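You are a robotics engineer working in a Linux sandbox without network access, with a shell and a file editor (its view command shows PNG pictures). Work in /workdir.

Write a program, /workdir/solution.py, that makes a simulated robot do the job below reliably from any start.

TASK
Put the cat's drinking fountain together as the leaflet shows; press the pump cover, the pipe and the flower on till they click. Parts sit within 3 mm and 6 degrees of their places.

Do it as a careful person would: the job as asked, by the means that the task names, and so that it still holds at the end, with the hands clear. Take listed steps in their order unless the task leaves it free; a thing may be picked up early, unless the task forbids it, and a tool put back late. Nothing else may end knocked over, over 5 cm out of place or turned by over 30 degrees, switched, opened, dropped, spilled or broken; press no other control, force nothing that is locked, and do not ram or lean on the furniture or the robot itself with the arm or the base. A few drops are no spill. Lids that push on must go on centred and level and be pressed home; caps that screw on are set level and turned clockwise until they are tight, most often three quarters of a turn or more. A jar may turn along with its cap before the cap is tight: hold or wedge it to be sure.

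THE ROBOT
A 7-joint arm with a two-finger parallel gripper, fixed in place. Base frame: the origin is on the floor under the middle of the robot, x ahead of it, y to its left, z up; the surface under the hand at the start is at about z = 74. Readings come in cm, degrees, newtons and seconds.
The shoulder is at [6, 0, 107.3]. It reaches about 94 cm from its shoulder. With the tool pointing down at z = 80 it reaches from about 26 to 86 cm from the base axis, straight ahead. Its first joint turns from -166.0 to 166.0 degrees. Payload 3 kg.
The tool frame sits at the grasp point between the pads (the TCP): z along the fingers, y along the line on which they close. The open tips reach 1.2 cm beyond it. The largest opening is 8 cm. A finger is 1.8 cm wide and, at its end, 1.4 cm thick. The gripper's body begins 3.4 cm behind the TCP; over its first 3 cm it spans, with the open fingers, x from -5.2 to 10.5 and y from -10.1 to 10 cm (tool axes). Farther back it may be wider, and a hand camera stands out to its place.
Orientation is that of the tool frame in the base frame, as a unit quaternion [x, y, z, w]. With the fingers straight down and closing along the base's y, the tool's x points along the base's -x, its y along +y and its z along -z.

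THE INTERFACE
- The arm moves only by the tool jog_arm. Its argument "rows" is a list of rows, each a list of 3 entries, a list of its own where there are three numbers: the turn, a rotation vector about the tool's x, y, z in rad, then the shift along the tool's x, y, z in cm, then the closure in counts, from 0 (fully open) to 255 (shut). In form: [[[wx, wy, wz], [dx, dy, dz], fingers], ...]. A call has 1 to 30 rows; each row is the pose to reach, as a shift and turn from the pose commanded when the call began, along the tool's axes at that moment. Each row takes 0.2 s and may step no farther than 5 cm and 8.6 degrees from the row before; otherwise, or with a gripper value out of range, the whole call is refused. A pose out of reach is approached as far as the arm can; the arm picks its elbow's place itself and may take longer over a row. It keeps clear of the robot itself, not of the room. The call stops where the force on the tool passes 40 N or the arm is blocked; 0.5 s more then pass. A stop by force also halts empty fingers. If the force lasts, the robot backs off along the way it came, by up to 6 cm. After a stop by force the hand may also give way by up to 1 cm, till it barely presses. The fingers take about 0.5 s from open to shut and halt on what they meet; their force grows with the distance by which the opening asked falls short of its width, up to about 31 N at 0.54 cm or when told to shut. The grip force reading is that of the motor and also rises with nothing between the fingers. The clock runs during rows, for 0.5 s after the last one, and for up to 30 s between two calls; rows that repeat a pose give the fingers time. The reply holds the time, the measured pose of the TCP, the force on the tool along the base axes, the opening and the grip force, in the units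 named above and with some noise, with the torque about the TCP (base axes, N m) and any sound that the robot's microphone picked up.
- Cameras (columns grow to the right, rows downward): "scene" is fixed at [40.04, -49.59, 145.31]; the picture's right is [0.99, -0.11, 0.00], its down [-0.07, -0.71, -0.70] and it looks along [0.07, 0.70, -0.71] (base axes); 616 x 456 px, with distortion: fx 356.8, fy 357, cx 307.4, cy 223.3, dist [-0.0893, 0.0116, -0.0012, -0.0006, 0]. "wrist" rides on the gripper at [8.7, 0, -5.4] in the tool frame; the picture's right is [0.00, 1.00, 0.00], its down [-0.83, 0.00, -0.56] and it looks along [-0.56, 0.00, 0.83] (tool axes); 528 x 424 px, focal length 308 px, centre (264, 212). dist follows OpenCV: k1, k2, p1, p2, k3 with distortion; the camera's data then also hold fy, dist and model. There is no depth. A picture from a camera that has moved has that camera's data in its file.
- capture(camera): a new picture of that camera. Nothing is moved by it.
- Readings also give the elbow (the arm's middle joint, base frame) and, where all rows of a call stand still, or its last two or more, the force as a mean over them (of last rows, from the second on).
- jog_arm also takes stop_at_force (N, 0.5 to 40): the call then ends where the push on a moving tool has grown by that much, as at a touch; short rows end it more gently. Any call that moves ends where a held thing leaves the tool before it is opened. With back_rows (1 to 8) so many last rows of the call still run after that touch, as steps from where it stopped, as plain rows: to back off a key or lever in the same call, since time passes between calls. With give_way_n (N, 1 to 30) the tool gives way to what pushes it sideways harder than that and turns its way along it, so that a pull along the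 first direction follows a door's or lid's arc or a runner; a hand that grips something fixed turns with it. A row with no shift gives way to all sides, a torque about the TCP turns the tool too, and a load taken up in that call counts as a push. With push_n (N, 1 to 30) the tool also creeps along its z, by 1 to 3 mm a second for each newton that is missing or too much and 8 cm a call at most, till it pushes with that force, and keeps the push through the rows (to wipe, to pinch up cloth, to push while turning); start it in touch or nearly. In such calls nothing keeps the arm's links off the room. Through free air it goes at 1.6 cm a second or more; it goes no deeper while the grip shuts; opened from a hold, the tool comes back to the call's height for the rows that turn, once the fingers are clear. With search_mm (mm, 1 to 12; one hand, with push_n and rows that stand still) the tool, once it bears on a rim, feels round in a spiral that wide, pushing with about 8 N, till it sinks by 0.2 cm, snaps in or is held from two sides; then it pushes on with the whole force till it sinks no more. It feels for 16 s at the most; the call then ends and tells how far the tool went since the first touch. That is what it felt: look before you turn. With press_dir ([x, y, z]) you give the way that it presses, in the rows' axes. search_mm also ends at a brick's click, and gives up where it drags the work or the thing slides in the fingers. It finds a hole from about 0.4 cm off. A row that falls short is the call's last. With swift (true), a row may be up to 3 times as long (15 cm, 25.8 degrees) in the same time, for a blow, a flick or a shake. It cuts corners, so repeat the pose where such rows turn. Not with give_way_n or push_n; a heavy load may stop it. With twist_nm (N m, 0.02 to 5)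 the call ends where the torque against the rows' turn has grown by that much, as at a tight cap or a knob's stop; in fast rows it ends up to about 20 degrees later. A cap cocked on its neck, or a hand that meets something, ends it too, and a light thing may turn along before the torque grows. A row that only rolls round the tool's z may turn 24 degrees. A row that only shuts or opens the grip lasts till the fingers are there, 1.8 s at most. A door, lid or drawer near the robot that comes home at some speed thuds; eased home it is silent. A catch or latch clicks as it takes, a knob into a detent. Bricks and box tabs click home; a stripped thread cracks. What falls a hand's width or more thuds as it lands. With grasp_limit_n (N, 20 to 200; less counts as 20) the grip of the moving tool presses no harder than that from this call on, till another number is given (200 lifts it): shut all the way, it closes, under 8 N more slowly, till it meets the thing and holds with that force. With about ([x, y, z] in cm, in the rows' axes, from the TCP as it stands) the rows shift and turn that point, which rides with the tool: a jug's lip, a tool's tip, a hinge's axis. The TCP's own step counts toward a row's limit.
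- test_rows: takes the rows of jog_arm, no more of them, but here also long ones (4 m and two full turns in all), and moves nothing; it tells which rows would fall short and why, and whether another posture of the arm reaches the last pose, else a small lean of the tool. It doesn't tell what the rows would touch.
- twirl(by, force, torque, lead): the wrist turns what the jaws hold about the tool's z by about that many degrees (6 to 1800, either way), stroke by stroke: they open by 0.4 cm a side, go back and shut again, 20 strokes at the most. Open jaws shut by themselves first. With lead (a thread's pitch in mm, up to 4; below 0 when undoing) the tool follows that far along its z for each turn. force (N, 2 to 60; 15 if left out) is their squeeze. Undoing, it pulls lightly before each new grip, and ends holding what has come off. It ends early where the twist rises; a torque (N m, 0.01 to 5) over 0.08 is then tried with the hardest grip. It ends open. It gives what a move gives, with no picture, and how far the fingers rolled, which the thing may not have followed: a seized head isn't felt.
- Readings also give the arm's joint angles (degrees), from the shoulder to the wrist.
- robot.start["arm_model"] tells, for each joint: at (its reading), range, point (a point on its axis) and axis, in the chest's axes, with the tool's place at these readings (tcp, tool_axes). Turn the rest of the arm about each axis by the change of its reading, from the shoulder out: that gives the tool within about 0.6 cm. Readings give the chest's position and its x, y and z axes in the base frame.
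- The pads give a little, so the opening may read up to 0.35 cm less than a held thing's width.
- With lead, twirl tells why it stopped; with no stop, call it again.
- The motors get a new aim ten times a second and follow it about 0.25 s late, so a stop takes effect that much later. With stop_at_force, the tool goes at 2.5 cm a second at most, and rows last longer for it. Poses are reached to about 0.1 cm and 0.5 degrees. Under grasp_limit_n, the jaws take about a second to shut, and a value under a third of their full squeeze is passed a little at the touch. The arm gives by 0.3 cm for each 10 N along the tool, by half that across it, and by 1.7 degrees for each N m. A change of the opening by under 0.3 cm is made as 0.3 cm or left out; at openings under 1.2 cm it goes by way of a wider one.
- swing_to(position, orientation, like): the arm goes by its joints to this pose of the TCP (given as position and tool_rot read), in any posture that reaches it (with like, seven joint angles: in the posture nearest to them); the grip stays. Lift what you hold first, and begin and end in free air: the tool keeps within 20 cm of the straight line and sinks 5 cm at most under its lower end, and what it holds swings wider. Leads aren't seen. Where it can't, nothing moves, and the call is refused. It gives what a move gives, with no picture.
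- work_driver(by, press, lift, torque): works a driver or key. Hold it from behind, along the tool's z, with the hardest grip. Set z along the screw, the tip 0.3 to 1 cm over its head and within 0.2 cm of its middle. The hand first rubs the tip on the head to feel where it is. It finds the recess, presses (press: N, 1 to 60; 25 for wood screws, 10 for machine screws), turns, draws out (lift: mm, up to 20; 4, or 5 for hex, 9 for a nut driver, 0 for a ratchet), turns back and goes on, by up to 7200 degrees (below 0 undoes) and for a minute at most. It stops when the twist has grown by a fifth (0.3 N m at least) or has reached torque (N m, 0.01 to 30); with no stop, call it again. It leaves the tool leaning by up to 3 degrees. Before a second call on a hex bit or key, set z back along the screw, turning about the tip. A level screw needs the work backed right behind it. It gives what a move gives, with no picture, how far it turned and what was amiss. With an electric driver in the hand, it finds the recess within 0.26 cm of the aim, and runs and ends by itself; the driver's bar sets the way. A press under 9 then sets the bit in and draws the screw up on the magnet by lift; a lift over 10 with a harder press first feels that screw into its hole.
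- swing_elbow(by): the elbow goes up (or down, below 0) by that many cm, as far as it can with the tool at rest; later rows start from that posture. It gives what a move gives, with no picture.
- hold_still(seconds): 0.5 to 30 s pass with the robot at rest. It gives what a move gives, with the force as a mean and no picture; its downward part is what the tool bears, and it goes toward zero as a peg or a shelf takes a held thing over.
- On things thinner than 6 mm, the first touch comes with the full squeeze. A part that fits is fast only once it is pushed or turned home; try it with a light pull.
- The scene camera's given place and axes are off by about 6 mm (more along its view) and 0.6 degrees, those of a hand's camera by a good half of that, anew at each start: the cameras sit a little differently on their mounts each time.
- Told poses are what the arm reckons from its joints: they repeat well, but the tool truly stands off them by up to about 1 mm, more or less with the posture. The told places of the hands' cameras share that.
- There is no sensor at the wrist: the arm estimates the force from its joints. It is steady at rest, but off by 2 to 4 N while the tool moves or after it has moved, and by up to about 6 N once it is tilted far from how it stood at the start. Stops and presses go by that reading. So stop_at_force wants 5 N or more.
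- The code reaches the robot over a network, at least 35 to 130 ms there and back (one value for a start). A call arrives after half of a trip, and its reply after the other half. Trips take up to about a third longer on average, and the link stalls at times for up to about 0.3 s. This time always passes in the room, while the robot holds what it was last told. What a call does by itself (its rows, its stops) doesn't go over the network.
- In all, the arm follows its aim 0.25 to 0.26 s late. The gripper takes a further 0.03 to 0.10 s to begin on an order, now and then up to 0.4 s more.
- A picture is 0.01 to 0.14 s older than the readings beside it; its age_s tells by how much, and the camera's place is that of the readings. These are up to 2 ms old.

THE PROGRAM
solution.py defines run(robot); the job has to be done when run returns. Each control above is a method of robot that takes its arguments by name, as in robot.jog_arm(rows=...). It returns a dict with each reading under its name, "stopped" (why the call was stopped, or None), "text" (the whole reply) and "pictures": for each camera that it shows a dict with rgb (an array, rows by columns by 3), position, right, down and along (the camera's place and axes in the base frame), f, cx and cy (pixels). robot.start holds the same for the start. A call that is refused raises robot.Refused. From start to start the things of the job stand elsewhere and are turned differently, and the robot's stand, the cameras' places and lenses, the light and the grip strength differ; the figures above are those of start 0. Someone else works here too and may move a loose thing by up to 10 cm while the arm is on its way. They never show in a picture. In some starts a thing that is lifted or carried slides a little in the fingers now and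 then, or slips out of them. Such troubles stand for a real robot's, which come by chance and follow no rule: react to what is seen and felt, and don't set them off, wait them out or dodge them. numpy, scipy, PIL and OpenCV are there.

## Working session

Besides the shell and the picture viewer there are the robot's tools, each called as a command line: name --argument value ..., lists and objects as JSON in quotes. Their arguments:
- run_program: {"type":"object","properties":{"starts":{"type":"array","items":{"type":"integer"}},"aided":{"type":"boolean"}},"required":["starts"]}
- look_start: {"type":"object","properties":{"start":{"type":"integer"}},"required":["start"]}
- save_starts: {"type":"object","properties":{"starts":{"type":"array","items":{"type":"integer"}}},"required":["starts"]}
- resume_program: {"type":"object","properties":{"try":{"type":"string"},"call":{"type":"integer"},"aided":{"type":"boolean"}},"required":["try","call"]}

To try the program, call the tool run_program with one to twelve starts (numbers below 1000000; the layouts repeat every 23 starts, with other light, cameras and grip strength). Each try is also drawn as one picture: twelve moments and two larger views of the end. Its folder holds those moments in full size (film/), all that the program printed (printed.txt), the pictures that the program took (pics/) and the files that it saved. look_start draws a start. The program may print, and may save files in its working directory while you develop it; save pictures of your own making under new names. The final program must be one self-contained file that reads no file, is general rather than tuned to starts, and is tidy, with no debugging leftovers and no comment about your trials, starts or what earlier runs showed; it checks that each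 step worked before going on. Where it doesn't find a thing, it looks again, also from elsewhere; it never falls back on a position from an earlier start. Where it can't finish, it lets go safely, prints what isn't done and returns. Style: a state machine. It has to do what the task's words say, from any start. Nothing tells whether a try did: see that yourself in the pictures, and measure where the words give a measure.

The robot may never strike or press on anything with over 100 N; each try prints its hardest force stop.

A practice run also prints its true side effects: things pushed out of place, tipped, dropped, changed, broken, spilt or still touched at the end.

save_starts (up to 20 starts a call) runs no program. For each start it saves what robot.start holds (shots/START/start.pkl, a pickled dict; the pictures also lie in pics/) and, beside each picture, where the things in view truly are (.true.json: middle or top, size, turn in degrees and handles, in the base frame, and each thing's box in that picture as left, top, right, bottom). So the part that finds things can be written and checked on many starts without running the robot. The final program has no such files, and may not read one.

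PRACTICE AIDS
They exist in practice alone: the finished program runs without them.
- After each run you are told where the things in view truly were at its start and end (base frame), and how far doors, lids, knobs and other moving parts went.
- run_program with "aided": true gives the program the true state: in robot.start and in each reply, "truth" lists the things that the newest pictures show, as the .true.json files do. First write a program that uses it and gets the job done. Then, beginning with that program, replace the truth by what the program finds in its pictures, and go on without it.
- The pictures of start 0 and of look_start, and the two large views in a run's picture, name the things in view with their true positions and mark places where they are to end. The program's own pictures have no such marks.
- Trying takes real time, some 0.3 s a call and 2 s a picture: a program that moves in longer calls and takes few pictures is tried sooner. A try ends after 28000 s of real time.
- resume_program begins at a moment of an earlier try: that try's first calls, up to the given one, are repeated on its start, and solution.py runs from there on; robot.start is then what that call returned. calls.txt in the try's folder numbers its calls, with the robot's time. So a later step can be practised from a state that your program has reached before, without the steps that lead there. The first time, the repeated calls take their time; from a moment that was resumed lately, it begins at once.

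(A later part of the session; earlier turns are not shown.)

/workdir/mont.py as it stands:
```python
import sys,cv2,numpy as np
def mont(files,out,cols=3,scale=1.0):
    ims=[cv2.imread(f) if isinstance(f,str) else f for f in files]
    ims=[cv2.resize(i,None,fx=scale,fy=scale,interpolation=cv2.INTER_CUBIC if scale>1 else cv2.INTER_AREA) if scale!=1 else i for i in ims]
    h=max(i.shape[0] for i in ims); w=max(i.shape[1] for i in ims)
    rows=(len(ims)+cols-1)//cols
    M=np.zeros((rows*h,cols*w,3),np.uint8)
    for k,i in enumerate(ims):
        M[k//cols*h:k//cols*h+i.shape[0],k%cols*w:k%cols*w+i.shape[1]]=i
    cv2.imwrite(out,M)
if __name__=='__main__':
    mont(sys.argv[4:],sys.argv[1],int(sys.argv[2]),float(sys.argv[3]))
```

run_program --starts '[0,1,2,3,4,5,6,7,8,9,10,11]' --aided true

```text
start 0: the program ran to its end; ended at 25 s after 22 calls; force stops 0; side effects: none; picture: runs/007_start0/film.png
truly, at the start (base frame, cm): fountain basin middle [54.6, 9.2, 77.9], turned -100.0 degrees; fountain pump middle [61.3, 59.9, 75.6], turned -137.0 degrees; pump impeller middle [72.3, 34.4, 75.6], turned 36.0 degrees; foam ring middle [37.7, 50.3, 75.1], turned -175.0 degrees; filter tray middle [58.4, -12.9, 75.0], turned 91.0 degrees; carbon filter middle [66.4, -28.5, 74.7], turned 6.0 degrees; carbon filter middle [79.3, -9.3, 74.7], turned 95.0 degrees; drinking dish middle [54.5, 30.5, 75.4], turned 84.0 degrees; pump cover middle [71.6, 8.1, 75.5], turned 102.0 degrees; riser pipe middle [71.0, 44.4, 77.7], turned -87.0 degrees; flower spout middle [45.6, -25.8, 75.2], turned 103.0 degrees
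truly, at the end (base frame, cm): fountain basin middle [54.6, 9.2, 77.9], turned -100.0 degrees; fountain pump middle [61.3, 59.9, 75.6], turned -137.0 degrees; pump impeller middle [72.3, 34.4, 75.6], turned 36.0 degrees; foam ring middle [37.7, 50.3, 75.1], turned -175.0 degrees; filter tray middle [58.4, -12.9, 75.0], turned 91.0 degrees; carbon filter middle [66.4, -28.5, 74.7], turned 6.0 degrees; carbon filter middle [79.3, -9.3, 74.7], turned 95.0 degrees; drinking dish middle [54.5, 30.5, 75.4], turned 84.0 degrees; pump cover middle [71.6, 8.1, 75.5], turned 102.0 degrees; riser pipe middle [71.0, 44.4, 77.7], turned -87.0 degrees; flower spout middle [45.6, -25.8, 75.2], turned 103.0 degrees; leaflet middle [91.0, 21.1, 87.3], turned -79.0 degrees; drying stand middle [67.5, 44.3, 75.1], turned -177.0 degrees
[27.1, -7.1, -15.9, 131.4, -2.5, 55.5, 2.1] [27.0, -7.2, -16.0, 131.4, -2.3, 55.5, 1.9] None 0.9000000000000021

start 1: the program ran to its end; ended at 25 s after 22 calls; force stops 0; side effects: none; picture: runs/007_start1/film.png
truly, at the start (base frame, cm): fountain basin middle [52.1, 29.8, 77.9], turned -58.0 degrees; fountain pump middle [48.2, 76.8, 75.6], turned 114.0 degrees; pump impeller middle [53.9, 64.3, 75.6], turned 107.0 degrees; foam ring middle [21.8, 45.1, 75.1], turned 39.0 degrees; filter tray middle [62.5, 10.4, 75.0], turned 119.0 degrees; carbon filter middle [72.1, -4.7, 74.7], turned -158.0 degrees; carbon filter middle [77.9, 13.2, 74.7], turned 44.0 degrees; drinking dish middle [42.5, 48.8, 75.4], turned -56.0 degrees; pump cover middle [72.2, 24.7, 75.5], turned -1.0 degrees; riser pipe middle [31.6, 64.3, 77.7], turned -71.0 degrees; flower spout middle [50.7, -0.3, 75.2], turned -46.0 degrees; drying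 stand middle [28.3, 63.2, 75.1], turned -161.0 degrees
truly, at the end (base frame, cm): fountain basin middle [52.1, 29.8, 77.9], turned -58.0 degrees; fountain pump middle [48.2, 76.8, 75.6], turned 114.0 degrees; pump impeller middle [53.9, 64.3, 75.6], turned 107.0 degrees; foam ring middle [21.8, 45.1, 75.1], turned 39.0 degrees; filter tray middle [62.5, 10.4, 75.0], turned 119.0 degrees; carbon filter middle [72.1, -4.7, 74.7], turned -158.0 degrees; carbon filter middle [77.9, 13.2, 74.7], turned 44.0 degrees; drinking dish middle [42.5, 48.8, 75.4], turned -56.0 degrees; pump cover middle [72.2, 24.7, 75.5], turned -1.0 degrees; riser pipe middle [31.6, 64.3, 77.7], turned -71.0 degrees; flower spout middle [50.7, -0.3, 75.2], turned -46.0 degrees; leaflet middle [85.3, 40.3, 87.3], turned -63.0 degrees
[34.9, 2.2, -1.9, 120.6, -0.2, 57.3, 0.2] [34.8, 1.9, -2.0, 120.9, 0.1, 57.1, 0.0] None 0.9000000000000021

start 2: the program ran to its end; ended at 25 s after 22 calls; force stops 0; side effects: none; picture: runs/007_start2/film.png
truly, at the start (base frame, cm): fountain basin middle [56.5, 20.3, 77.9], turned -58.0 degrees; fountain pump middle [59.0, 58.9, 75.6], turned -42.0 degrees; pump impeller middle [71.6, 35.3, 75.6], turned -23.0 degrees; foam ring middle [31.2, 55.1, 75.1], turned -145.0 degrees; filter tray middle [71.9, 4.9, 75.0], turned -167.0 degrees; carbon filter middle [56.8, -19.5, 74.7], turned 122.0 degrees; carbon filter middle [70.8, -16.6, 74.7], turned 107.0 degrees; drinking dish middle [43.7, 37.7, 75.4], turned -49.0 degrees; pump cover middle [88.5, 12.5, 75.5], turned -67.0 degrees; riser pipe middle [49.7, 62.9, 77.7], turned -53.0 degrees; flower spout middle [81.0, -17.8, 75.2], turned 172.0 degrees
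truly, at the end (base frame, cm): fountain basin middle [56.5, 20.3, 77.9], turned -58.0 degrees; fountain pump middle [59.0, 58.9, 75.6], turned -42.0 degrees; pump impeller middle [71.6, 35.3, 75.6], turned -23.0 degrees; foam ring middle [31.2, 55.1, 75.1], turned -145.0 degrees; filter tray middle [71.9, 4.9, 75.0], turned -167.0 degrees; carbon filter middle [56.8, -19.5, 74.7], turned 122.0 degrees; carbon filter middle [70.8, -16.6, 74.7], turned 107.0 degrees; drinking dish middle [43.7, 37.7, 75.4], turned -49.0 degrees; pump cover middle [88.5, 12.5, 75.5], turned -67.0 degrees; riser pipe middle [49.7, 62.9, 77.7], turned -53.0 degrees; flower spout middle [81.0, -17.8, 75.2], turned 172.0 degrees; leaflet middle [84.2, 40.6, 87.3], turned -61.0 degrees
[13.2, 1.1, 8.6, 121.9, -0.2, 56.9, -0.1] [13.2, 1.1, 8.6, 121.9, -0.2, 57.0, -0.1] None 0.9000000000000021

start 3: the program ran to its end; ended at 25 s after 22 calls; force stops 0; side effects: none; picture: runs/007_start3/film.png
truly, at the start (base frame, cm): fountain basin middle [54.6, -25.1, 77.9], turned -102.0 degrees; fountain pump middle [45.5, 15.6, 75.6], turned 117.0 degrees; pump impeller middle [81.8, -0.5, 75.6], turned -18.0 degrees; foam ring middle [81.1, 8.2, 75.1], turned -37.0 degrees; filter tray middle [49.4, -44.4, 75.0], turned -8.0 degrees; carbon filter middle [34.3, -48.7, 74.7], turned 110.0 degrees; carbon filter middle [73.4, -53.0, 74.7], turned -140.0 degrees; drinking dish middle [45.0, 0.6, 75.4], turned -91.0 degrees; pump cover middle [31.4, -31.2, 75.5], turned 89.0 degrees; riser pipe middle [71.5, 5.9, 77.7], turned -95.0 degrees; flower spout middle [55.8, -60.7, 75.2], turned -134.0 degrees
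truly, at the end (base frame, cm): fountain basin middle [54.6, -25.1, 77.9], turned -102.0 degrees; fountain pump middle [45.5, 15.6, 75.6], turned 117.0 degrees; pump impeller middle [81.8, -0.5, 75.6], turned -18.0 degrees; foam ring middle [81.1, 8.2, 75.1], turned -37.0 degrees; filter tray middle [49.4, -44.4, 75.0], turned -8.0 degrees; carbon filter middle [34.3, -48.7, 74.7], turned 110.0 degrees; carbon filter middle [73.4, -53.0, 74.7], turned -140.0 degrees; drinking dish middle [45.0, 0.6, 75.4], turned -91.0 degrees; pump cover middle [31.4, -31.2, 75.5], turned 89.0 degrees; riser pipe middle [71.5, 5.9, 77.7], turned -95.0 degrees; flower spout middle [55.8, -60.7, 75.2], turned -134.0 degrees; leaflet middle [82.0, -26.7, 87.3], turned -109.0 degrees
[37.3, 4.2, -65.6, 121.0, 4.7, 57.3, -3.3] [37.5, 4.0, -65.6, 121.2, 4.4, 57.1, -3.1] None 0.9000000000000021

start 4: the program ran to its end; ended at 24 s after 22 calls; force stops 0; side effects: none; picture: runs/007_start4/film.png
truly, at the start (base frame, cm): fountain basin middle [61.6, 15.9, 77.9], turned -59.0 degrees; fountain pump middle [70.2, 53.7, 75.6], turned -15.0 degrees; pump impeller middle [54.5, 43.6, 75.6], turned -109.0 degrees; foam ring middle [29.4, 43.0, 75.1], turned -37.0 degrees; filter tray middle [72.2, -2.2, 75.0], turned 11.0 degrees; carbon filter middle [66.1, -23.6, 74.7], turned 27.0 degrees; carbon filter middle [80.3, -15.3, 74.7], turned -86.0 degrees; drinking dish middle [44.7, 30.9, 75.4], turned -69.0 degrees; pump cover middle [74.5, 22.9, 75.5], turned 34.0 degrees; riser pipe middle [49.0, 52.7, 77.7], turned -57.0 degrees; flower spout middle [87.3, 2.0, 75.2], turned -160.0 degrees
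truly, at the end (base frame, cm): fountain basin middle [61.6, 15.9, 77.9], turned -59.0 degrees; fountain pump middle [70.2, 53.7, 75.6], turned -15.0 degrees; pump impeller middle [54.5, 43.6, 75.6], turned -109.0 degrees; foam ring middle [29.4, 43.0, 75.1], turned -37.0 degrees; filter tray middle [72.2, -2.2, 75.0], turned 11.0 degrees; carbon filter middle [66.1, -23.6, 74.7], turned 27.0 degrees; drinking dish middle [44.7, 30.9, 75.4], turned -69.0 degrees; pump cover middle [74.5, 22.9, 75.5], turned 34.0 degrees; riser pipe middle [49.0, 52.7, 77.7], turned -57.0 degrees; flower spout middle [87.3, 2.0, 75.2], turned -160.0 degrees; leaflet middle [91.4, 29.0, 87.3], turned -65.0 degrees
[57.7, 9.3, -43.3, 114.5, 7.3, 59.0, -5.1] [57.7, 9.3, -43.3, 114.5, 7.3, 59.0, -5.1] None 0.8999999999999986

start 5: the program ran to its end; ended at 27 s after 22 calls; force stops 0; side effects: none; picture: runs/007_start5/film.png
truly, at the start (base frame, cm): fountain basin middle [58.3, -19.2, 77.9], turned -100.0 degrees; fountain pump middle [55.8, 23.1, 75.6], turned 155.0 degrees; pump impeller middle [45.3, 13.5, 75.6], turned 16.0 degrees; foam ring middle [76.1, -8.7, 75.1], turned -171.0 degrees; filter tray middle [50.9, -44.4, 75.0], turned -171.0 degrees; carbon filter middle [67.2, -60.9, 74.7], turned -53.0 degrees; carbon filter middle [49.6, -65.0, 74.7], turned 45.0 degrees; drinking dish middle [62.6, 3.4, 75.4], turned -104.0 degrees; pump cover middle [68.2, -46.0, 75.5], turned 153.0 degrees; riser pipe middle [82.5, 15.7, 77.7], turned -130.0 degrees; flower spout middle [67.1, -39.1, 75.2], turned 178.0 degrees
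truly, at the end (base frame, cm): fountain basin middle [58.3, -19.2, 77.9], turned -100.0 degrees; fountain pump middle [55.8, 23.1, 75.6], turned 155.0 degrees; pump impeller middle [45.3, 13.5, 75.6], turned 16.0 degrees; foam ring middle [76.1, -8.7, 75.1], turned -171.0 degrees; filter tray middle [50.9, -44.4, 75.0], turned -171.0 degrees; carbon filter middle [67.2, -60.9, 74.7], turned -53.0 degrees; carbon filter middle [49.6, -65.0, 74.7], turned 45.0 degrees; drinking dish middle [62.6, 3.4, 75.4], turned -104.0 degrees; pump cover middle [68.2, -46.0, 75.5], turned 153.0 degrees; riser pipe middle [82.5, 15.7, 77.7], turned -130.0 degrees; flower spout middle [67.1, -39.1, 75.2], turned 178.0 degrees; leaflet middle [91.5, -21.2, 87.3], turned -92.0 degrees
[-39.6, 3.5, 19.8, 119.3, -1.3, 57.4, 1.0] [-39.6, 3.5, 19.8, 119.3, -1.3, 57.4, 0.9] None 0.8999999999999986

start 6: the program ran to its end; ended at 26 s after 22 calls; force stops 0; side effects: none; picture: runs/007_start6/film.png
truly, at the start (base frame, cm): fountain basin middle [55.5, 26.5, 77.9], turned 36.0 degrees; fountain pump middle [58.2, 52.7, 75.6], turned -94.0 degrees; pump impeller middle [39.3, 33.0, 75.6], turned 78.0 degrees; foam ring middle [32.8, 57.8, 75.1], turned 20.0 degrees; filter tray middle [63.7, 5.0, 75.0], turned 175.0 degrees; carbon filter middle [66.0, -15.8, 74.7], turned -31.0 degrees; carbon filter middle [80.3, -9.2, 74.7], turned 35.0 degrees; drinking dish middle [45.9, 45.4, 75.4], turned -58.0 degrees; pump cover middle [62.3, 43.9, 75.5], turned 2.0 degrees; riser pipe middle [52.9, 67.2, 77.7], turned -78.0 degrees; flower spout middle [78.1, 24.7, 75.2], turned -81.0 degrees
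truly, at the end (base frame, cm): fountain basin middle [55.5, 26.5, 77.9], turned 36.0 degrees; fountain pump middle [58.2, 52.7, 75.6], turned -94.0 degrees; pump impeller middle [39.3, 33.0, 75.6], turned 78.0 degrees; foam ring middle [32.8, 57.8, 75.1], turned 20.0 degrees; filter tray middle [63.7, 5.0, 75.0], turned 175.0 degrees; drinking dish middle [45.9, 45.4, 75.4], turned -58.0 degrees; pump cover middle [62.3, 43.9, 75.5], turned 2.0 degrees; riser pipe middle [52.9, 67.2, 77.7], turned -78.0 degrees; flower spout middle [78.1, 24.7, 75.2], turned -81.0 degrees; leaflet middle [84.0, 46.4, 87.3], turned -58.0 degrees
[23.3, 3.9, 4.8, 118.5, -0.5, 57.4, 0.1] [23.4, 3.9, 4.8, 118.5, -0.5, 57.4, 0.1] None 0.8999999999999986

start 7: the program ran to its end; ended at 24 s after 22 calls; force stops 0; side effects: none; picture: runs/007_start7/film.png
truly, at the start (base frame, cm): fountain basin middle [59.2, -6.2, 77.9], turned -93.0 degrees; fountain pump middle [85.3, 27.4, 75.6], turned -166.0 degrees; pump impeller middle [76.1, 18.2, 75.6], turned 99.0 degrees; foam ring middle [73.6, 35.8, 75.1], turned -83.0 degrees; filter tray middle [58.0, -26.0, 75.0], turned 2.0 degrees; carbon filter middle [75.6, -33.8, 74.7], turned 150.0 degrees; carbon filter middle [51.0, -54.3, 74.7], turned 27.0 degrees; drinking dish middle [52.9, 13.8, 75.4], turned 89.0 degrees; pump cover middle [74.4, -8.6, 75.5], turned -45.0 degrees; riser pipe middle [60.5, 33.0, 77.7], turned -128.0 degrees; flower spout middle [43.9, -39.5, 75.2], turned 75.0 degrees
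truly, at the end (base frame, cm): fountain basin middle [59.2, -6.2, 77.9], turned -93.0 degrees; fountain pump middle [85.3, 27.4, 75.6], turned -166.0 degrees; pump impeller middle [76.1, 18.2, 75.6], turned 99.0 degrees; foam ring middle [73.6, 35.8, 75.1], turned -83.0 degrees; filter tray middle [58.0, -26.0, 75.0], turned 2.0 degrees; carbon filter middle [75.6, -33.8, 74.7], turned 150.0 degrees; carbon filter middle [51.0, -54.3, 74.7], turned 27.0 degrees; drinking dish middle [52.9, 13.8, 75.4], turned 89.0 degrees; pump cover middle [74.4, -8.6, 75.5], turned -45.0 degrees; riser pipe middle [60.5, 33.0, 77.7], turned -128.0 degrees; flower spout middle [43.9, -39.5, 75.2], turned 75.0 degrees; leaflet middle [92.9, -2.3, 87.3], turned -104.0 degrees
[1.8, -0.1, -8.4, 123.5, -0.1, 56.7, 0.2] [1.8, -0.2, -8.4, 123.6, -0.1, 56.6, 0.2] None 0.8999999999999986

start 8: the program ran to its end; ended at 25 s after 22 calls; force stops 0; side effects: none; picture: runs/007_start8/film.png
truly, at the start (base frame, cm): fountain basin middle [57.1, 14.1, 77.9], turned -84.0 degrees; fountain pump middle [68.8, 59.6, 75.6], turned 60.0 degrees; pump impeller middle [66.6, 48.5, 75.6], turned -128.0 degrees; foam ring middle [50.7, 61.3, 75.1], turned -53.0 degrees; filter tray middle [52.5, -7.5, 75.0], turned 12.0 degrees; carbon filter middle [67.0, -10.9, 74.7], turned -82.0 degrees; carbon filter middle [77.9, -8.9, 74.7], turned 58.0 degrees; drinking dish middle [52.9, 35.5, 75.4], turned -77.0 degrees; pump cover middle [76.3, -25.9, 75.5], turned 91.0 degrees; riser pipe middle [58.7, 52.9, 77.7], turned -76.0 degrees; flower spout middle [55.7, -22.3, 75.2], turned -82.0 degrees; leaflet middle [78.5, 23.2, 87.3], turned -79.0 degrees
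truly, at the end (base frame, cm): fountain basin middle [57.1, 14.1, 77.9], turned -84.0 degrees; fountain pump middle [68.8, 59.6, 75.6], turned 60.0 degrees; pump impeller middle [66.6, 48.5, 75.6], turned -128.0 degrees; foam ring middle [50.7, 61.3, 75.1], turned -53.0 degrees; filter tray middle [52.5, -7.5, 75.0], turned 12.0 degrees; carbon filter middle [67.0, -10.9, 74.7], turned -82.0 degrees; carbon filter middle [77.9, -8.9, 74.7], turned 58.0 degrees; drinking dish middle [52.9, 35.5, 75.4], turned -77.0 degrees; pump cover middle [76.3, -25.9, 75.5], turned 91.0 degrees; riser pipe middle [58.7, 52.9, 77.7], turned -76.0 degrees; flower spout middle [55.7, -22.3, 75.2], turned -82.0 degrees; leaflet middle [78.5, 23.2, 87.3], turned -79.0 degrees
[9.9, -1.2, 5.6, 124.8, -0.1, 56.2, 0.2] [9.9, -1.2, 5.6, 124.8, -0.1, 56.2, 0.2] None 0.9000000000000021

start 9: the program ran to its end; ended at 24 s after 22 calls; force stops 0; side effects: none; picture: runs/007_start9/film.png
truly, at the start (base frame, cm): fountain basin middle [57.3, 6.0, 77.9], turned -74.0 degrees; fountain pump middle [70.0, 46.7, 75.6], turned -76.0 degrees; pump impeller middle [35.4, 17.8, 75.6], turned 7.0 degrees; foam ring middle [69.1, 27.9, 75.1], turned 97.0 degrees; filter tray middle [52.7, -15.6, 75.0], turned 18.0 degrees; carbon filter middle [70.5, -33.8, 74.7], turned -89.0 degrees; carbon filter middle [79.4, -30.9, 74.7], turned -92.0 degrees; drinking dish middle [50.9, 28.0, 75.4], turned -80.0 degrees; pump cover middle [70.8, -9.0, 75.5], turned -40.0 degrees; riser pipe middle [61.7, 45.0, 77.7], turned -103.0 degrees; flower spout middle [59.2, -30.3, 75.2], turned 62.0 degrees
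truly, at the end (base frame, cm): fountain basin middle [57.3, 6.0, 77.9], turned -74.0 degrees; fountain pump middle [70.0, 46.7, 75.6], turned -76.0 degrees; pump impeller middle [35.4, 17.8, 75.6], turned 7.0 degrees; foam ring middle [69.1, 27.9, 75.1], turned 97.0 degrees; filter tray middle [52.7, -15.6, 75.0], turned 18.0 degrees; carbon filter middle [70.5, -33.8, 74.7], turned -89.0 degrees; carbon filter middle [79.4, -30.9, 74.7], turned -92.0 degrees; drinking dish middle [50.9, 28.0, 75.4], turned -80.0 degrees; pump cover middle [70.8, -9.0, 75.5], turned -40.0 degrees; riser pipe middle [61.7, 45.0, 77.7], turned -103.0 degrees; flower spout middle [59.2, -30.3, 75.2], turned 62.0 degrees; leaflet middle [89.8, 13.8, 87.3], turned -78.0 degrees
[34.8, -3.8, -27.6, 127.5, -2.3, 55.8, 1.7] [34.8, -3.8, -27.6, 127.5, -2.3, 55.8, 1.7] None 0.9000000000000021

start 10: the program ran to its end; ended at 24 s after 22 calls; force stops 0; side effects: none; picture: runs/007_start10/film.png
truly, at the start (base frame, cm): fountain basin middle [51.5, 22.2, 77.9], turned -141.0 degrees; fountain pump middle [27.4, 48.3, 75.6], turned 16.0 degrees; pump impeller middle [62.7, 64.3, 75.6], turned -13.0 degrees; foam ring middle [50.8, 54.0, 75.1], turned 53.0 degrees; filter tray middle [60.2, -0.4, 75.0], turned -58.0 degrees; carbon filter middle [92.6, -6.4, 74.7], turned -74.0 degrees; carbon filter middle [74.1, -9.8, 74.7], turned 78.0 degrees; drinking dish middle [39.9, 39.8, 75.4], turned -148.0 degrees; pump cover middle [66.8, 26.2, 75.5], turned -162.0 degrees; riser pipe middle [51.4, 66.6, 77.7], turned -66.0 degrees; flower spout middle [76.9, 6.4, 75.2], turned 70.0 degrees
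truly, at the end (base frame, cm): fountain basin middle [51.5, 22.2, 77.9], turned -141.0 degrees; fountain pump middle [27.4, 48.3, 75.6], turned 16.0 degrees; pump impeller middle [62.7, 64.3, 75.6], turned -13.0 degrees; foam ring middle [50.8, 54.0, 75.1], turned 53.0 degrees; filter tray middle [60.2, -0.4, 75.0], turned -58.0 degrees; carbon filter middle [92.6, -6.4, 74.7], turned -74.0 degrees; carbon filter middle [74.1, -9.8, 74.7], turned 78.0 degrees; drinking dish middle [39.9, 39.8, 75.4], turned -148.0 degrees; pump cover middle [66.8, 26.2, 75.5], turned -162.0 degrees; riser pipe middle [51.4, 66.6, 77.7], turned -66.0 degrees; flower spout middle [76.9, 6.4, 75.2], turned 70.0 degrees; leaflet middle [85.5, 40.6, 87.3], turned -56.0 degrees
[23.5, -5.1, 2.5, 129.5, 0.5, 55.5, -0.6] [23.5, -5.2, 2.5, 129.6, 0.2, 55.4, -0.5] None 0.9000000000000021

start 11: the program ran to its end; ended at 27 s after 22 calls; force stops 0; side effects: none; picture: runs/007_start11/film.png
truly, at the start (base frame, cm): fountain basin middle [57.0, -19.0, 77.9], turned -100.0 degrees; fountain pump middle [81.1, 9.9, 75.6], turned -136.0 degrees; pump impeller middle [37.7, -9.4, 75.6], turned 166.0 degrees; foam ring middle [45.1, 7.8, 75.1], turned 56.0 degrees; filter tray middle [48.3, -42.8, 75.0], turned -18.0 degrees; carbon filter middle [50.9, -67.9, 74.7], turned -1.0 degrees; carbon filter middle [51.4, -59.3, 74.7], turned -122.0 degrees; drinking dish middle [64.2, 1.9, 75.4], turned -104.0 degrees; pump cover middle [70.2, -26.3, 75.5], turned 16.0 degrees; riser pipe middle [71.5, 18.6, 77.7], turned -77.0 degrees; flower spout middle [65.8, -42.8, 75.2], turned -72.0 degrees
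truly, at the end (base frame, cm): fountain basin middle [57.0, -19.0, 77.9], turned -100.0 degrees; fountain pump middle [81.1, 9.9, 75.6], turned -136.0 degrees; pump impeller middle [37.7, -9.4, 75.6], turned 166.0 degrees; foam ring middle [45.1, 7.8, 75.1], turned 56.0 degrees; filter tray middle [48.3, -42.8, 75.0], turned -18.0 degrees; carbon filter middle [50.9, -67.9, 74.7], turned -1.0 degrees; carbon filter middle [51.4, -59.3, 74.7], turned -122.0 degrees; drinking dish middle [64.2, 1.9, 75.4], turned -104.0 degrees; pump cover middle [70.2, -26.3, 75.5], turned 16.0 degrees; riser pipe middle [71.5, 18.6, 77.7], turned -77.0 degrees; flower spout middle [65.8, -42.8, 75.2], turned -72.0 degrees; leaflet middle [84.9, -28.7, 87.3], turned -98.0 degrees
[-16.5, 1.1, -3.9, 121.9, 0.2, 57.2, -0.1] [-16.5, 1.1, -3.9, 121.9, 0.2, 57.2, -0.1] None 0.8000000000000007
```

```bash
cd /workdir; cat > layouts.py <<'E'
import pickle,json,numpy as np
def layout(s):
    T={}
    L=[json.load(open(f'shots/{s}/pics/000_scene.true.json'))['things']]+[o[2] for o in pickle.load(open(f'runs/007_start{s}/survey.pkl','rb'))]
    for l in L:
        for t in l: T[(t['name'],tuple(t['centre'][:2]))]=t
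    return list(T.values())
if __name__=='__main__':
    import cv2
    from mont import mont
    ims=[]
    for s in range(12):
        im=np.full((400,600,3),255,np.uint8); f=lambda p:(int(300-p[1]*3.6),int(400-p[0]*3.6))
        for r in (79.5,86): cv2.circle(im,f((6,0)),int(r*3.6),(200,200,200),1)
        far=[]
        for t in layout(s):
            c=np.array(t['centre'][:2]); 
            if t['name'] in('leaflet','drying stand') or t['size'][0]!=t['size'][1]:
                a=np.radians(t['yaw']); u=np.array([np.cos(a),np.sin(a)])*t['size'][0]/2; v=np.array([-np.sin(a),np.cos(a)])*t['size'][1]/2
                cv2.polylines(im,[np.array([f(c+u+v),f(c+u-v),f(c-u-v),f(c-u+v)])],True,(0,128,0))
                if t['name']=='leaflet' and s==0: print(t)
            else:
                cv2.circle(im,f(c),int(t['size'][0]*1.8),(0,0,200),1); cv2.putText(im,t['name'].split()[1][:4],f(c+[0,-2]),0,0.4,(0,0,0))
                d=np.hypot(c[0]-6,c[1])
                if d>77: far.append((t['name'].split()[1],round(d,1)))
        print(s,far); cv2.putText(im,str(s),(10,30),0,1,(0,0,0)); ims.append(im)
    mont(ims,'pics/ov.png',3)
E
python3 layouts.py
```

```text
{'name': 'leaflet', 'centre': [91.0, 21.1, 87.3], 'size': [42.0, 19.3, 26.5], 'yaw': -79.0, 'tilt': 0, 'foot_top_z': [74.0, 100.5]}
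0 [('pump', np.float64(81.5)), ('pipe', np.float64(78.7))]
1 [('pump', np.float64(87.6)), ('impeller', np.float64(80.2))]
2 [('pump', np.float64(79.2)), ('cover', np.float64(83.4)), ('spout', np.float64(77.1))]
3 [('filter', np.float64(85.7)), ('spout', np.float64(78.5))]
4 [('pump', np.float64(83.7)), ('spout', np.float64(81.3))]
5 [('filter', np.float64(86.3)), ('filter', np.float64(78.3)), ('cover', np.float64(77.4)), ('pipe', np.float64(78.1))]
6 [('pipe', np.float64(81.9))]
7 [('pump', np.float64(83.9)), ('filter', np.float64(77.4))]
8 [('pump', np.float64(86.6)), ('impeller', np.float64(77.6))]
9 [('pump', np.float64(79.2)), ('filter', np.float64(79.6))]
10 [('impeller', np.float64(85.7)), ('filter', np.float64(86.8)), ('pipe', np.float64(80.6))]
11 [('filter', np.float64(81.4))]
```

View /workdir/pics/ov.png

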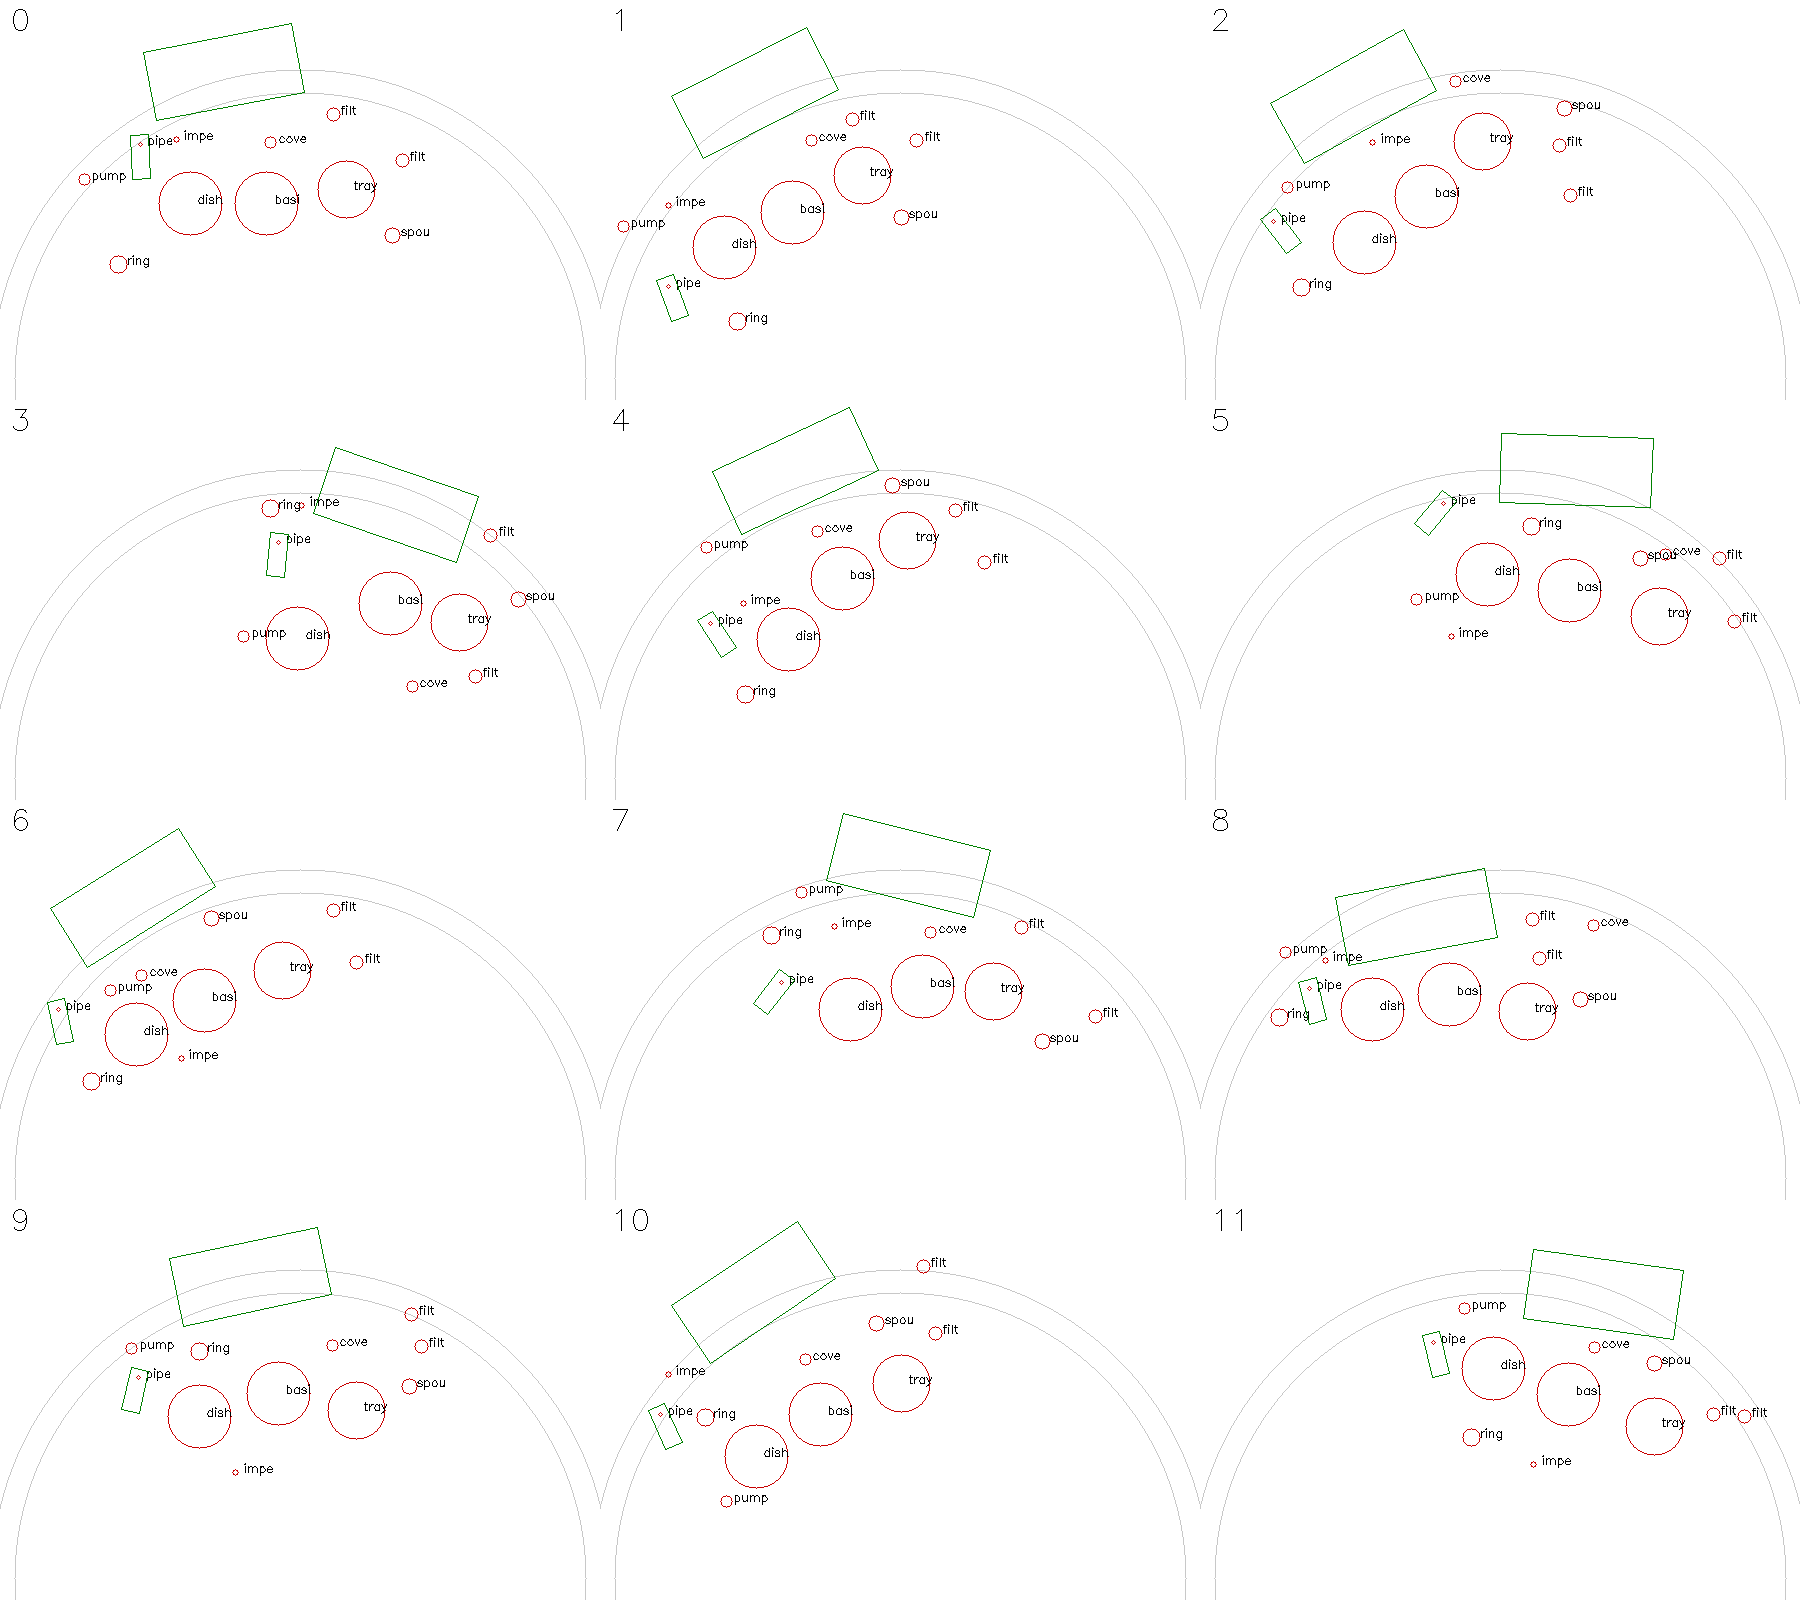

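```bash
cd /workdir; cat > lib2.py <<'E'
import numpy as np, cv2, pickle
from scipy.spatial.transform import Rotation as Rot
DOWN=Rot.from_quat([0,1,0,0])
def down(yaw,pitch=0):
    return Rot.from_euler('z',yaw,degrees=True)*Rot.from_euler('y',-pitch,degrees=True)*DOWN
def azim(c): return np.degrees(np.arctan2(c[1],c[0]-6))
class Arm:
    def __init__(s,robot):
        s.r=robot; s.take(robot.start); s.g=0 if robot.start['finger_gap']>7.8 else None; s.T={}
        if s.g is None: s.g=255 if robot.start['finger_force']>10 else s.cnt(robot.start['finger_gap'])
    def cnt(s,gap): return int(np.clip(round(255*(1-gap/8)),0,255))
    def take(s,r):
        s.last=r; s.p=np.array(r['position'],float); s.R=Rot.from_quat(r['tool_rot'])
        return r
    def go(s,p,R=None,step=4.5,hold=0,**kw):
        R=s.R if R is None else R
        p=np.array(p,float); rv=(s.R.inv()*R).as_rotvec(); d=s.R.inv().apply(p-s.p)
        n=max(1,int(np.ceil(max(np.linalg.norm(d)/step,np.degrees(np.linalg.norm(rv))/8))))
        m=min(n,30-hold)
        rows=[[(rv*k/n).tolist(),(d*k/n).tolist(),s.g] for k in list(range(1,m+1))+[m]*hold]
        r=s.take(s.r.jog_arm(rows=rows,**kw))
        if m<n and not r['stopped']: return s.go(p,R,step,hold,**kw)
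        return r
    def fine(s,p,R):
        s.go(p,R,hold=2); 
        for i in range(2):
            if np.linalg.norm(s.p-p)>0.03: s.go(p,R,hold=2)
    def dz(s,dz,step=4.5,hold=0,**kw): return s.go(s.p+[0,0,dz],None,step,hold,**kw)
    def grip(s,gap,**kw):
        s.g=s.cnt(gap); return s.take(s.r.jog_arm(rows=[[[0,0,0],[0,0,0],s.g]]*3,**kw))
    def say(s,tag):
        r=s.last; ex=[l for l in r['text'].split('\n') if not l.split(':')[0] in('time_s','position','tool_rot','ft_force','torque','finger_gap','finger_force','joint angles','elbow','chest position','chest axes',"joints allow a turn about the tool's z of",'mean force')]
        print(tag,r['time_s'],r['position'],'F',r['ft_force'],'gap',r['finger_gap'],r['finger_force'],[e[:110] for e in ex] or '')
    def see(s,*names,cam='wrist'):
        r=s.r.capture(camera=cam)
        for t in r['truth']:
            if any(n in t['name'] for n in names): print('   ',t['name'],t['centre'],'tilt',t['tilt'],t['foot_top_z'])
        return r['truth']
def where(T,n): return [np.array(t['centre']) for t in T if n in t['name']]
def pick(a,c,tipz,gap,yaw=0,squeeze=0,pitch=0):
    R=down(azim(c)+yaw,pitch)
    a.go([a.p[0],a.p[1],max(a.p[2],90)]); a.g=a.cnt(gap); a.go([c[0],c[1],90 if np.hypot(c[0]-6,c[1])<76 else 88],R)
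    a.fine([c[0],c[1],tipz+1.2+3.5],R); a.fine([c[0],c[1],tipz+1.2],R); a.grip(squeeze); a.say('gripped')
    a.dz(3,1); a.go([a.p[0],a.p[1],89]); a.say('lifted')
E
cat > mech1.py <<'E'
def run(robot):
    a=Arm(robot); T=robot.start['truth']
    B=where(T,'basin')[0]; RB=down(azim(B))
    pick(a,where(T,'fountain pump')[0],76.3,5.5)
    a.go([B[0],B[1],88],RB); a.fine([B[0],B[1],81],RB); a.see('fountain')
    a.go([B[0],B[1],78.55],RB,step=0.2,hold=2,stop_at_force=6); a.say('down'); a.see('fountain')
    a.grip(5); a.say('open'); a.dz(4); a.see('fountain')
    pick(a,where(T,'impeller')[0],76.3,4)
    a.go([B[0],B[1],88],RB); a.fine([B[0],B[1],82],RB); a.see('fountain','impeller')
    a.go([B[0],B[1],78.55],RB,step=0.2,hold=2,stop_at_force=6); a.say('down'); a.see('fountain','impeller')
    a.grip(4); a.say('open'); a.dz(4); a.see('fountain','impeller')
    pick(a,where(T,'cover')[0],74.7,5.5)
    a.go([B[0],B[1],88],RB); a.fine([B[0],B[1],82],RB); a.see('fountain','cover')
    a.go([B[0],B[1],78.55],RB,step=0.2,hold=2,stop_at_force=6); a.say('down'); a.see('fountain','cover')
    for i in range(5):
        a.dz(-0.25,0.1,hold=2,stop_at_force=25); a.say('press')
        if 'click' in a.last['text'] or a.p[2]<78.5: break
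    a.grip(5); a.say('open'); a.dz(4); a.see('fountain','impeller','cover')
    pick(a,where(T,'foam')[0],75.5,7,squeeze=5.1)
    a.go([B[0],B[1],88],RB); a.fine([B[0],B[1],84],RB); a.see('fountain','foam')
    a.go([B[0],B[1],78.55],RB,step=0.2,hold=2,stop_at_force=6); a.say('down'); a.see('fountain','foam')
    a.grip(7); a.say('open'); a.dz(4); a.see('fountain','foam','cover')
E
cat lib2.py mech1.py > solution.py
```

```text
(no output)
```

run_program --starts '[5]' --aided true

```text
start 5: the program ran to its end; ended at 114 s after 87 calls; force stops 0; side effects: none; picture: runs/008_start5/film.png
truly, at the start (base frame, cm): fountain basin middle [58.3, -19.2, 77.9], turned -100.0 degrees; fountain pump middle [55.8, 23.1, 75.6], turned 155.0 degrees; pump impeller middle [45.3, 13.5, 75.6], turned 16.0 degrees; foam ring middle [76.1, -8.7, 75.1], turned -171.0 degrees; filter tray middle [50.9, -44.4, 75.0], turned -171.0 degrees; carbon filter middle [67.2, -60.9, 74.7], turned -53.0 degrees; carbon filter middle [49.6, -65.0, 74.7], turned 45.0 degrees; drinking dish middle [62.6, 3.4, 75.4], turned -104.0 degrees; pump cover middle [68.2, -46.0, 75.5], turned 153.0 degrees; riser pipe middle [82.5, 15.7, 77.7], turned -130.0 degrees; flower spout middle [67.1, -39.1, 75.2], turned 178.0 degrees
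truly, at the end (base frame, cm): fountain basin middle [58.3, -19.2, 77.9], turned -100.0 degrees; fountain pump middle [58.4, -19.2, 76.2], turned 110.0 degrees; foam ring middle [58.1, -19.5, 79.5], turned 167.0 degrees; filter tray middle [50.9, -44.4, 75.0], turned -171.0 degrees; carbon filter middle [49.6, -65.0, 74.7], turned 45.0 degrees; drinking dish middle [62.6, 3.4, 75.4], turned -104.0 degrees; pump cover middle [58.4, -19.2, 79.0], turned 169.0 degrees; riser pipe middle [82.5, 15.7, 77.7], turned -130.0 degrees; flower spout middle [67.1, -39.1, 75.2], turned 178.0 degrees; leaflet middle [91.5, -21.2, 87.3], turned -92.0 degrees; drying stand middle [79.8, 17.9, 75.1], turned 140.0 degrees
 -19.2, 77.9] tilt 0 [74.0, 81.8]
    fountain pump [58.3, -19.2, 76.2] tilt 0 [74.6, 77.8]
    pump impeller [58.2, -19.2, 77.2] tilt 0 [75.6, 78.8]
gripped 68.6 [68.2, -46.06, 75.93] F [0.4, 0.9, 1.3] gap 3.5 33.5 
lifted 70.9 [68.21, -46.01, 88.93] F [0.7, 0.6, 0.4] gap 3.5 33.7 
    fountain basin [58.3, -19.2, 77.9] tilt 0 [74.0, 81.8]
    fountain pump [58.3, -19.2, 76.2] tilt 0 [74.6, 77.8]
    pump cover [58.3, -19.2, 81.6] tilt 0 [80.0, 83.1]
down 79.1 [58.41, -19.22, 79.48] F [-0.4, 0.7, 2.0] gap 3.5 34.2 ['stopped in row 15: the force on the tool changed by as much as was asked; the commanded pose now lies on the r']
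    fountain basin [58.3, -19.2, 77.9] tilt 0 [74.0, 81.8]
    fountain pump [58.4, -19.2, 76.2] tilt 0 [74.6, 77.8]
    pump cover [58.4, -19.2, 79.1] tilt 0 [77.5, 80.6]
press 80.7 [58.39, -19.22, 79.47] F [-0.5, 0.1, 6.1] gap 3.5 33.8 
press 82.2 [58.43, -19.22, 79.45] F [-1.5, 1.1, 12.3] gap 3.5 34.0 
press 83.8 [58.39, -19.21, 79.35] F [-3.5, 1.2, 15.6] gap 3.5 33.8 ['heard: snap']
press 85.3 [58.4, -19.23, 79.34] F [-4.9, 1.4, 22.0] gap 3.5 33.9 
press 86.8 [58.41, -19.24, 79.34] F [-6.7, 2.0, 26.8] gap 3.5 34.4 
open 89.1 [58.41, -19.23, 79.36] F [0.3, 0.5, 2.3] gap 5.0 0.1 
    fountain basin [58.3, -19.2, 77.9] tilt 0 [74.0, 81.8]
    fountain pump [58.4, -19.3, 76.2] tilt 0 [74.6, 77.8]
    pump impeller [58.3, -19.3, 77.2] tilt 0 [75.6, 78.8]
    pump cover [58.4, -19.3, 79.0] tilt 0 [77.4, 80.5]
gripped 101.0 [76.13, -8.74, 76.65] F [1.3, 1.3, 2.1] gap 5.14 1.2 ['stopped in row 3: the held thing left the tool; the commanded pose is now the measured one']
lifted 103.3 [76.13, -8.72, 89.03] F [0.0, -0.3, 0.6] gap 5.11 1.0 
    fountain basin [58.3, -19.2, 77.9] tilt 0 [74.0, 81.8]
    fountain pump [58.4, -19.3, 76.2] tilt 0 [74.6, 77.8]
    foam ring [58.3, -19.2, 82.4] tilt 0 [81.3, 83.6]
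down 111.6 [58.33, -19.23, 81.78] F [0.1, 0.2, 2.1] gap 5.14 0.5 ['stopped in row 14: the force on the tool changed by as much as was asked; the commanded pose now lies on the r']
    fountain basin [58.3, -19.2, 77.9] tilt 0 [74.0, 81.8]
    fountain pump [58.4, -19.2, 76.2] tilt 0 [74.6, 77.8]
    foam ring [58.3, -19.2, 80.3] tilt 1 [79.1, 81.4]
open 113.0 [58.33, -19.23, 81.78] F [0.2, 0.4, 1.7] gap 7.03 0.1 
    fountain basin [58.3, -19.2, 77.9] tilt 0 [74.0, 81.8]
    fountain pump [58.4, -19.2, 76.2] tilt 0 [74.6, 77.8]
    foam ring [58.1, -19.5, 79.5] tilt 24 [77.0, 82.0]
    pump cover [58.4, -19.2, 79.0] tilt 0 [77.4, 80.5]
```

```bash
cd /workdir; head -24 runs/008_start5/printed.txt; grep capture runs/008_start5/calls.txt | tr '\n' ';'; python3 - <<'E'
import cv2,glob
from mont import mont
f=sorted(glob.glob('runs/008_start5/pics/*wrist.png'))[1:]
mont([cv2.imread(x)[::-1,::-1][20:270,140:390] for x in f],'pics/ov.png',4,1.7)
E
```

```text
gripped 15.1 [55.83, 23.09, 77.5] F [-0.2, -0.9, 0.0] gap 3.46 34.0 
lifted 17.2 [55.81, 23.1, 89.04] F [-0.2, 0.2, -0.9] gap 3.46 33.9 
    fountain basin [58.3, -19.2, 77.9] tilt 0 [74.0, 81.8]
    fountain pump [58.2, -19.2, 79.1] tilt 0 [77.5, 80.7]
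down 26.9 [58.31, -19.22, 78.62] F [0.8, 1.0, 1.6] gap 3.46 33.5 
    fountain basin [58.3, -19.2, 77.9] tilt 0 [74.0, 81.8]
    fountain pump [58.3, -19.2, 76.7] tilt 0 [75.1, 78.3]
open 28.5 [58.31, -19.21, 78.51] F [0.3, 0.3, 2.2] gap 4.97 0.1 
    fountain basin [58.3, -19.2, 77.9] tilt 0 [74.0, 81.8]
    fountain pump [58.3, -19.3, 76.2] tilt 0 [74.6, 77.8]
gripped 42.6 [45.31, 13.57, 77.42] F [0.1, -0.3, 1.6] gap 1.99 33.6 
lifted 44.8 [45.29, 13.54, 88.94] F [0.2, 0.1, -0.7] gap 1.99 33.5 
    fountain basin [58.3, -19.2, 77.9] tilt 0 [74.0, 81.8]
    fountain pump [58.3, -19.3, 76.2] tilt 0 [74.6, 77.8]
    pump impeller [58.2, -19.2, 80.2] tilt 1 [78.6, 81.9]
down 55.1 [58.28, -19.22, 79.01] F [-0.4, -0.5, 2.1] gap 1.99 33.5 ['stopped in row 18: the force on the tool changed by as much as was asked; the commanded pose now lies on the r']
    fountain basin [58.3, -19.2, 77.9] tilt 0 [74.0, 81.8]
    fountain pump [58.3, -19.2, 76.2] tilt 0 [74.6, 77.8]
    pump impeller [58.2, -19.2, 77.2] tilt 0 [75.6, 78.9]
open 56.5 [58.28, -19.22, 79.01] F [-0.1, -0.5, 1.4] gap 3.99 0.0 
    fountain basin [58.3, -19.2, 77.9] tilt 0 [74.0, 81.8]
    fountain pump [58.3, -19.2, 76.2] tilt 0 [74.6, 77.8]
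    pump impeller [58.2, -19.2, 77.2] tilt 0 [75.6, 78.8]
gripped 68.6 [68.2, -46.06, 75.93] F [0.4, 0.9, 1.3] gap 3.5 33.5 
16 23.4 s capture;18 27.2 s capture;21 29.3 s capture;36 50.9 s capture;38 55.1 s capture;41 57.2 s capture;56 75.5 s capture;58 79.1 s capture;66 89.9 s capture;82 108.3 s capture;84 111.7 s capture;87 113.8 s capture;
```

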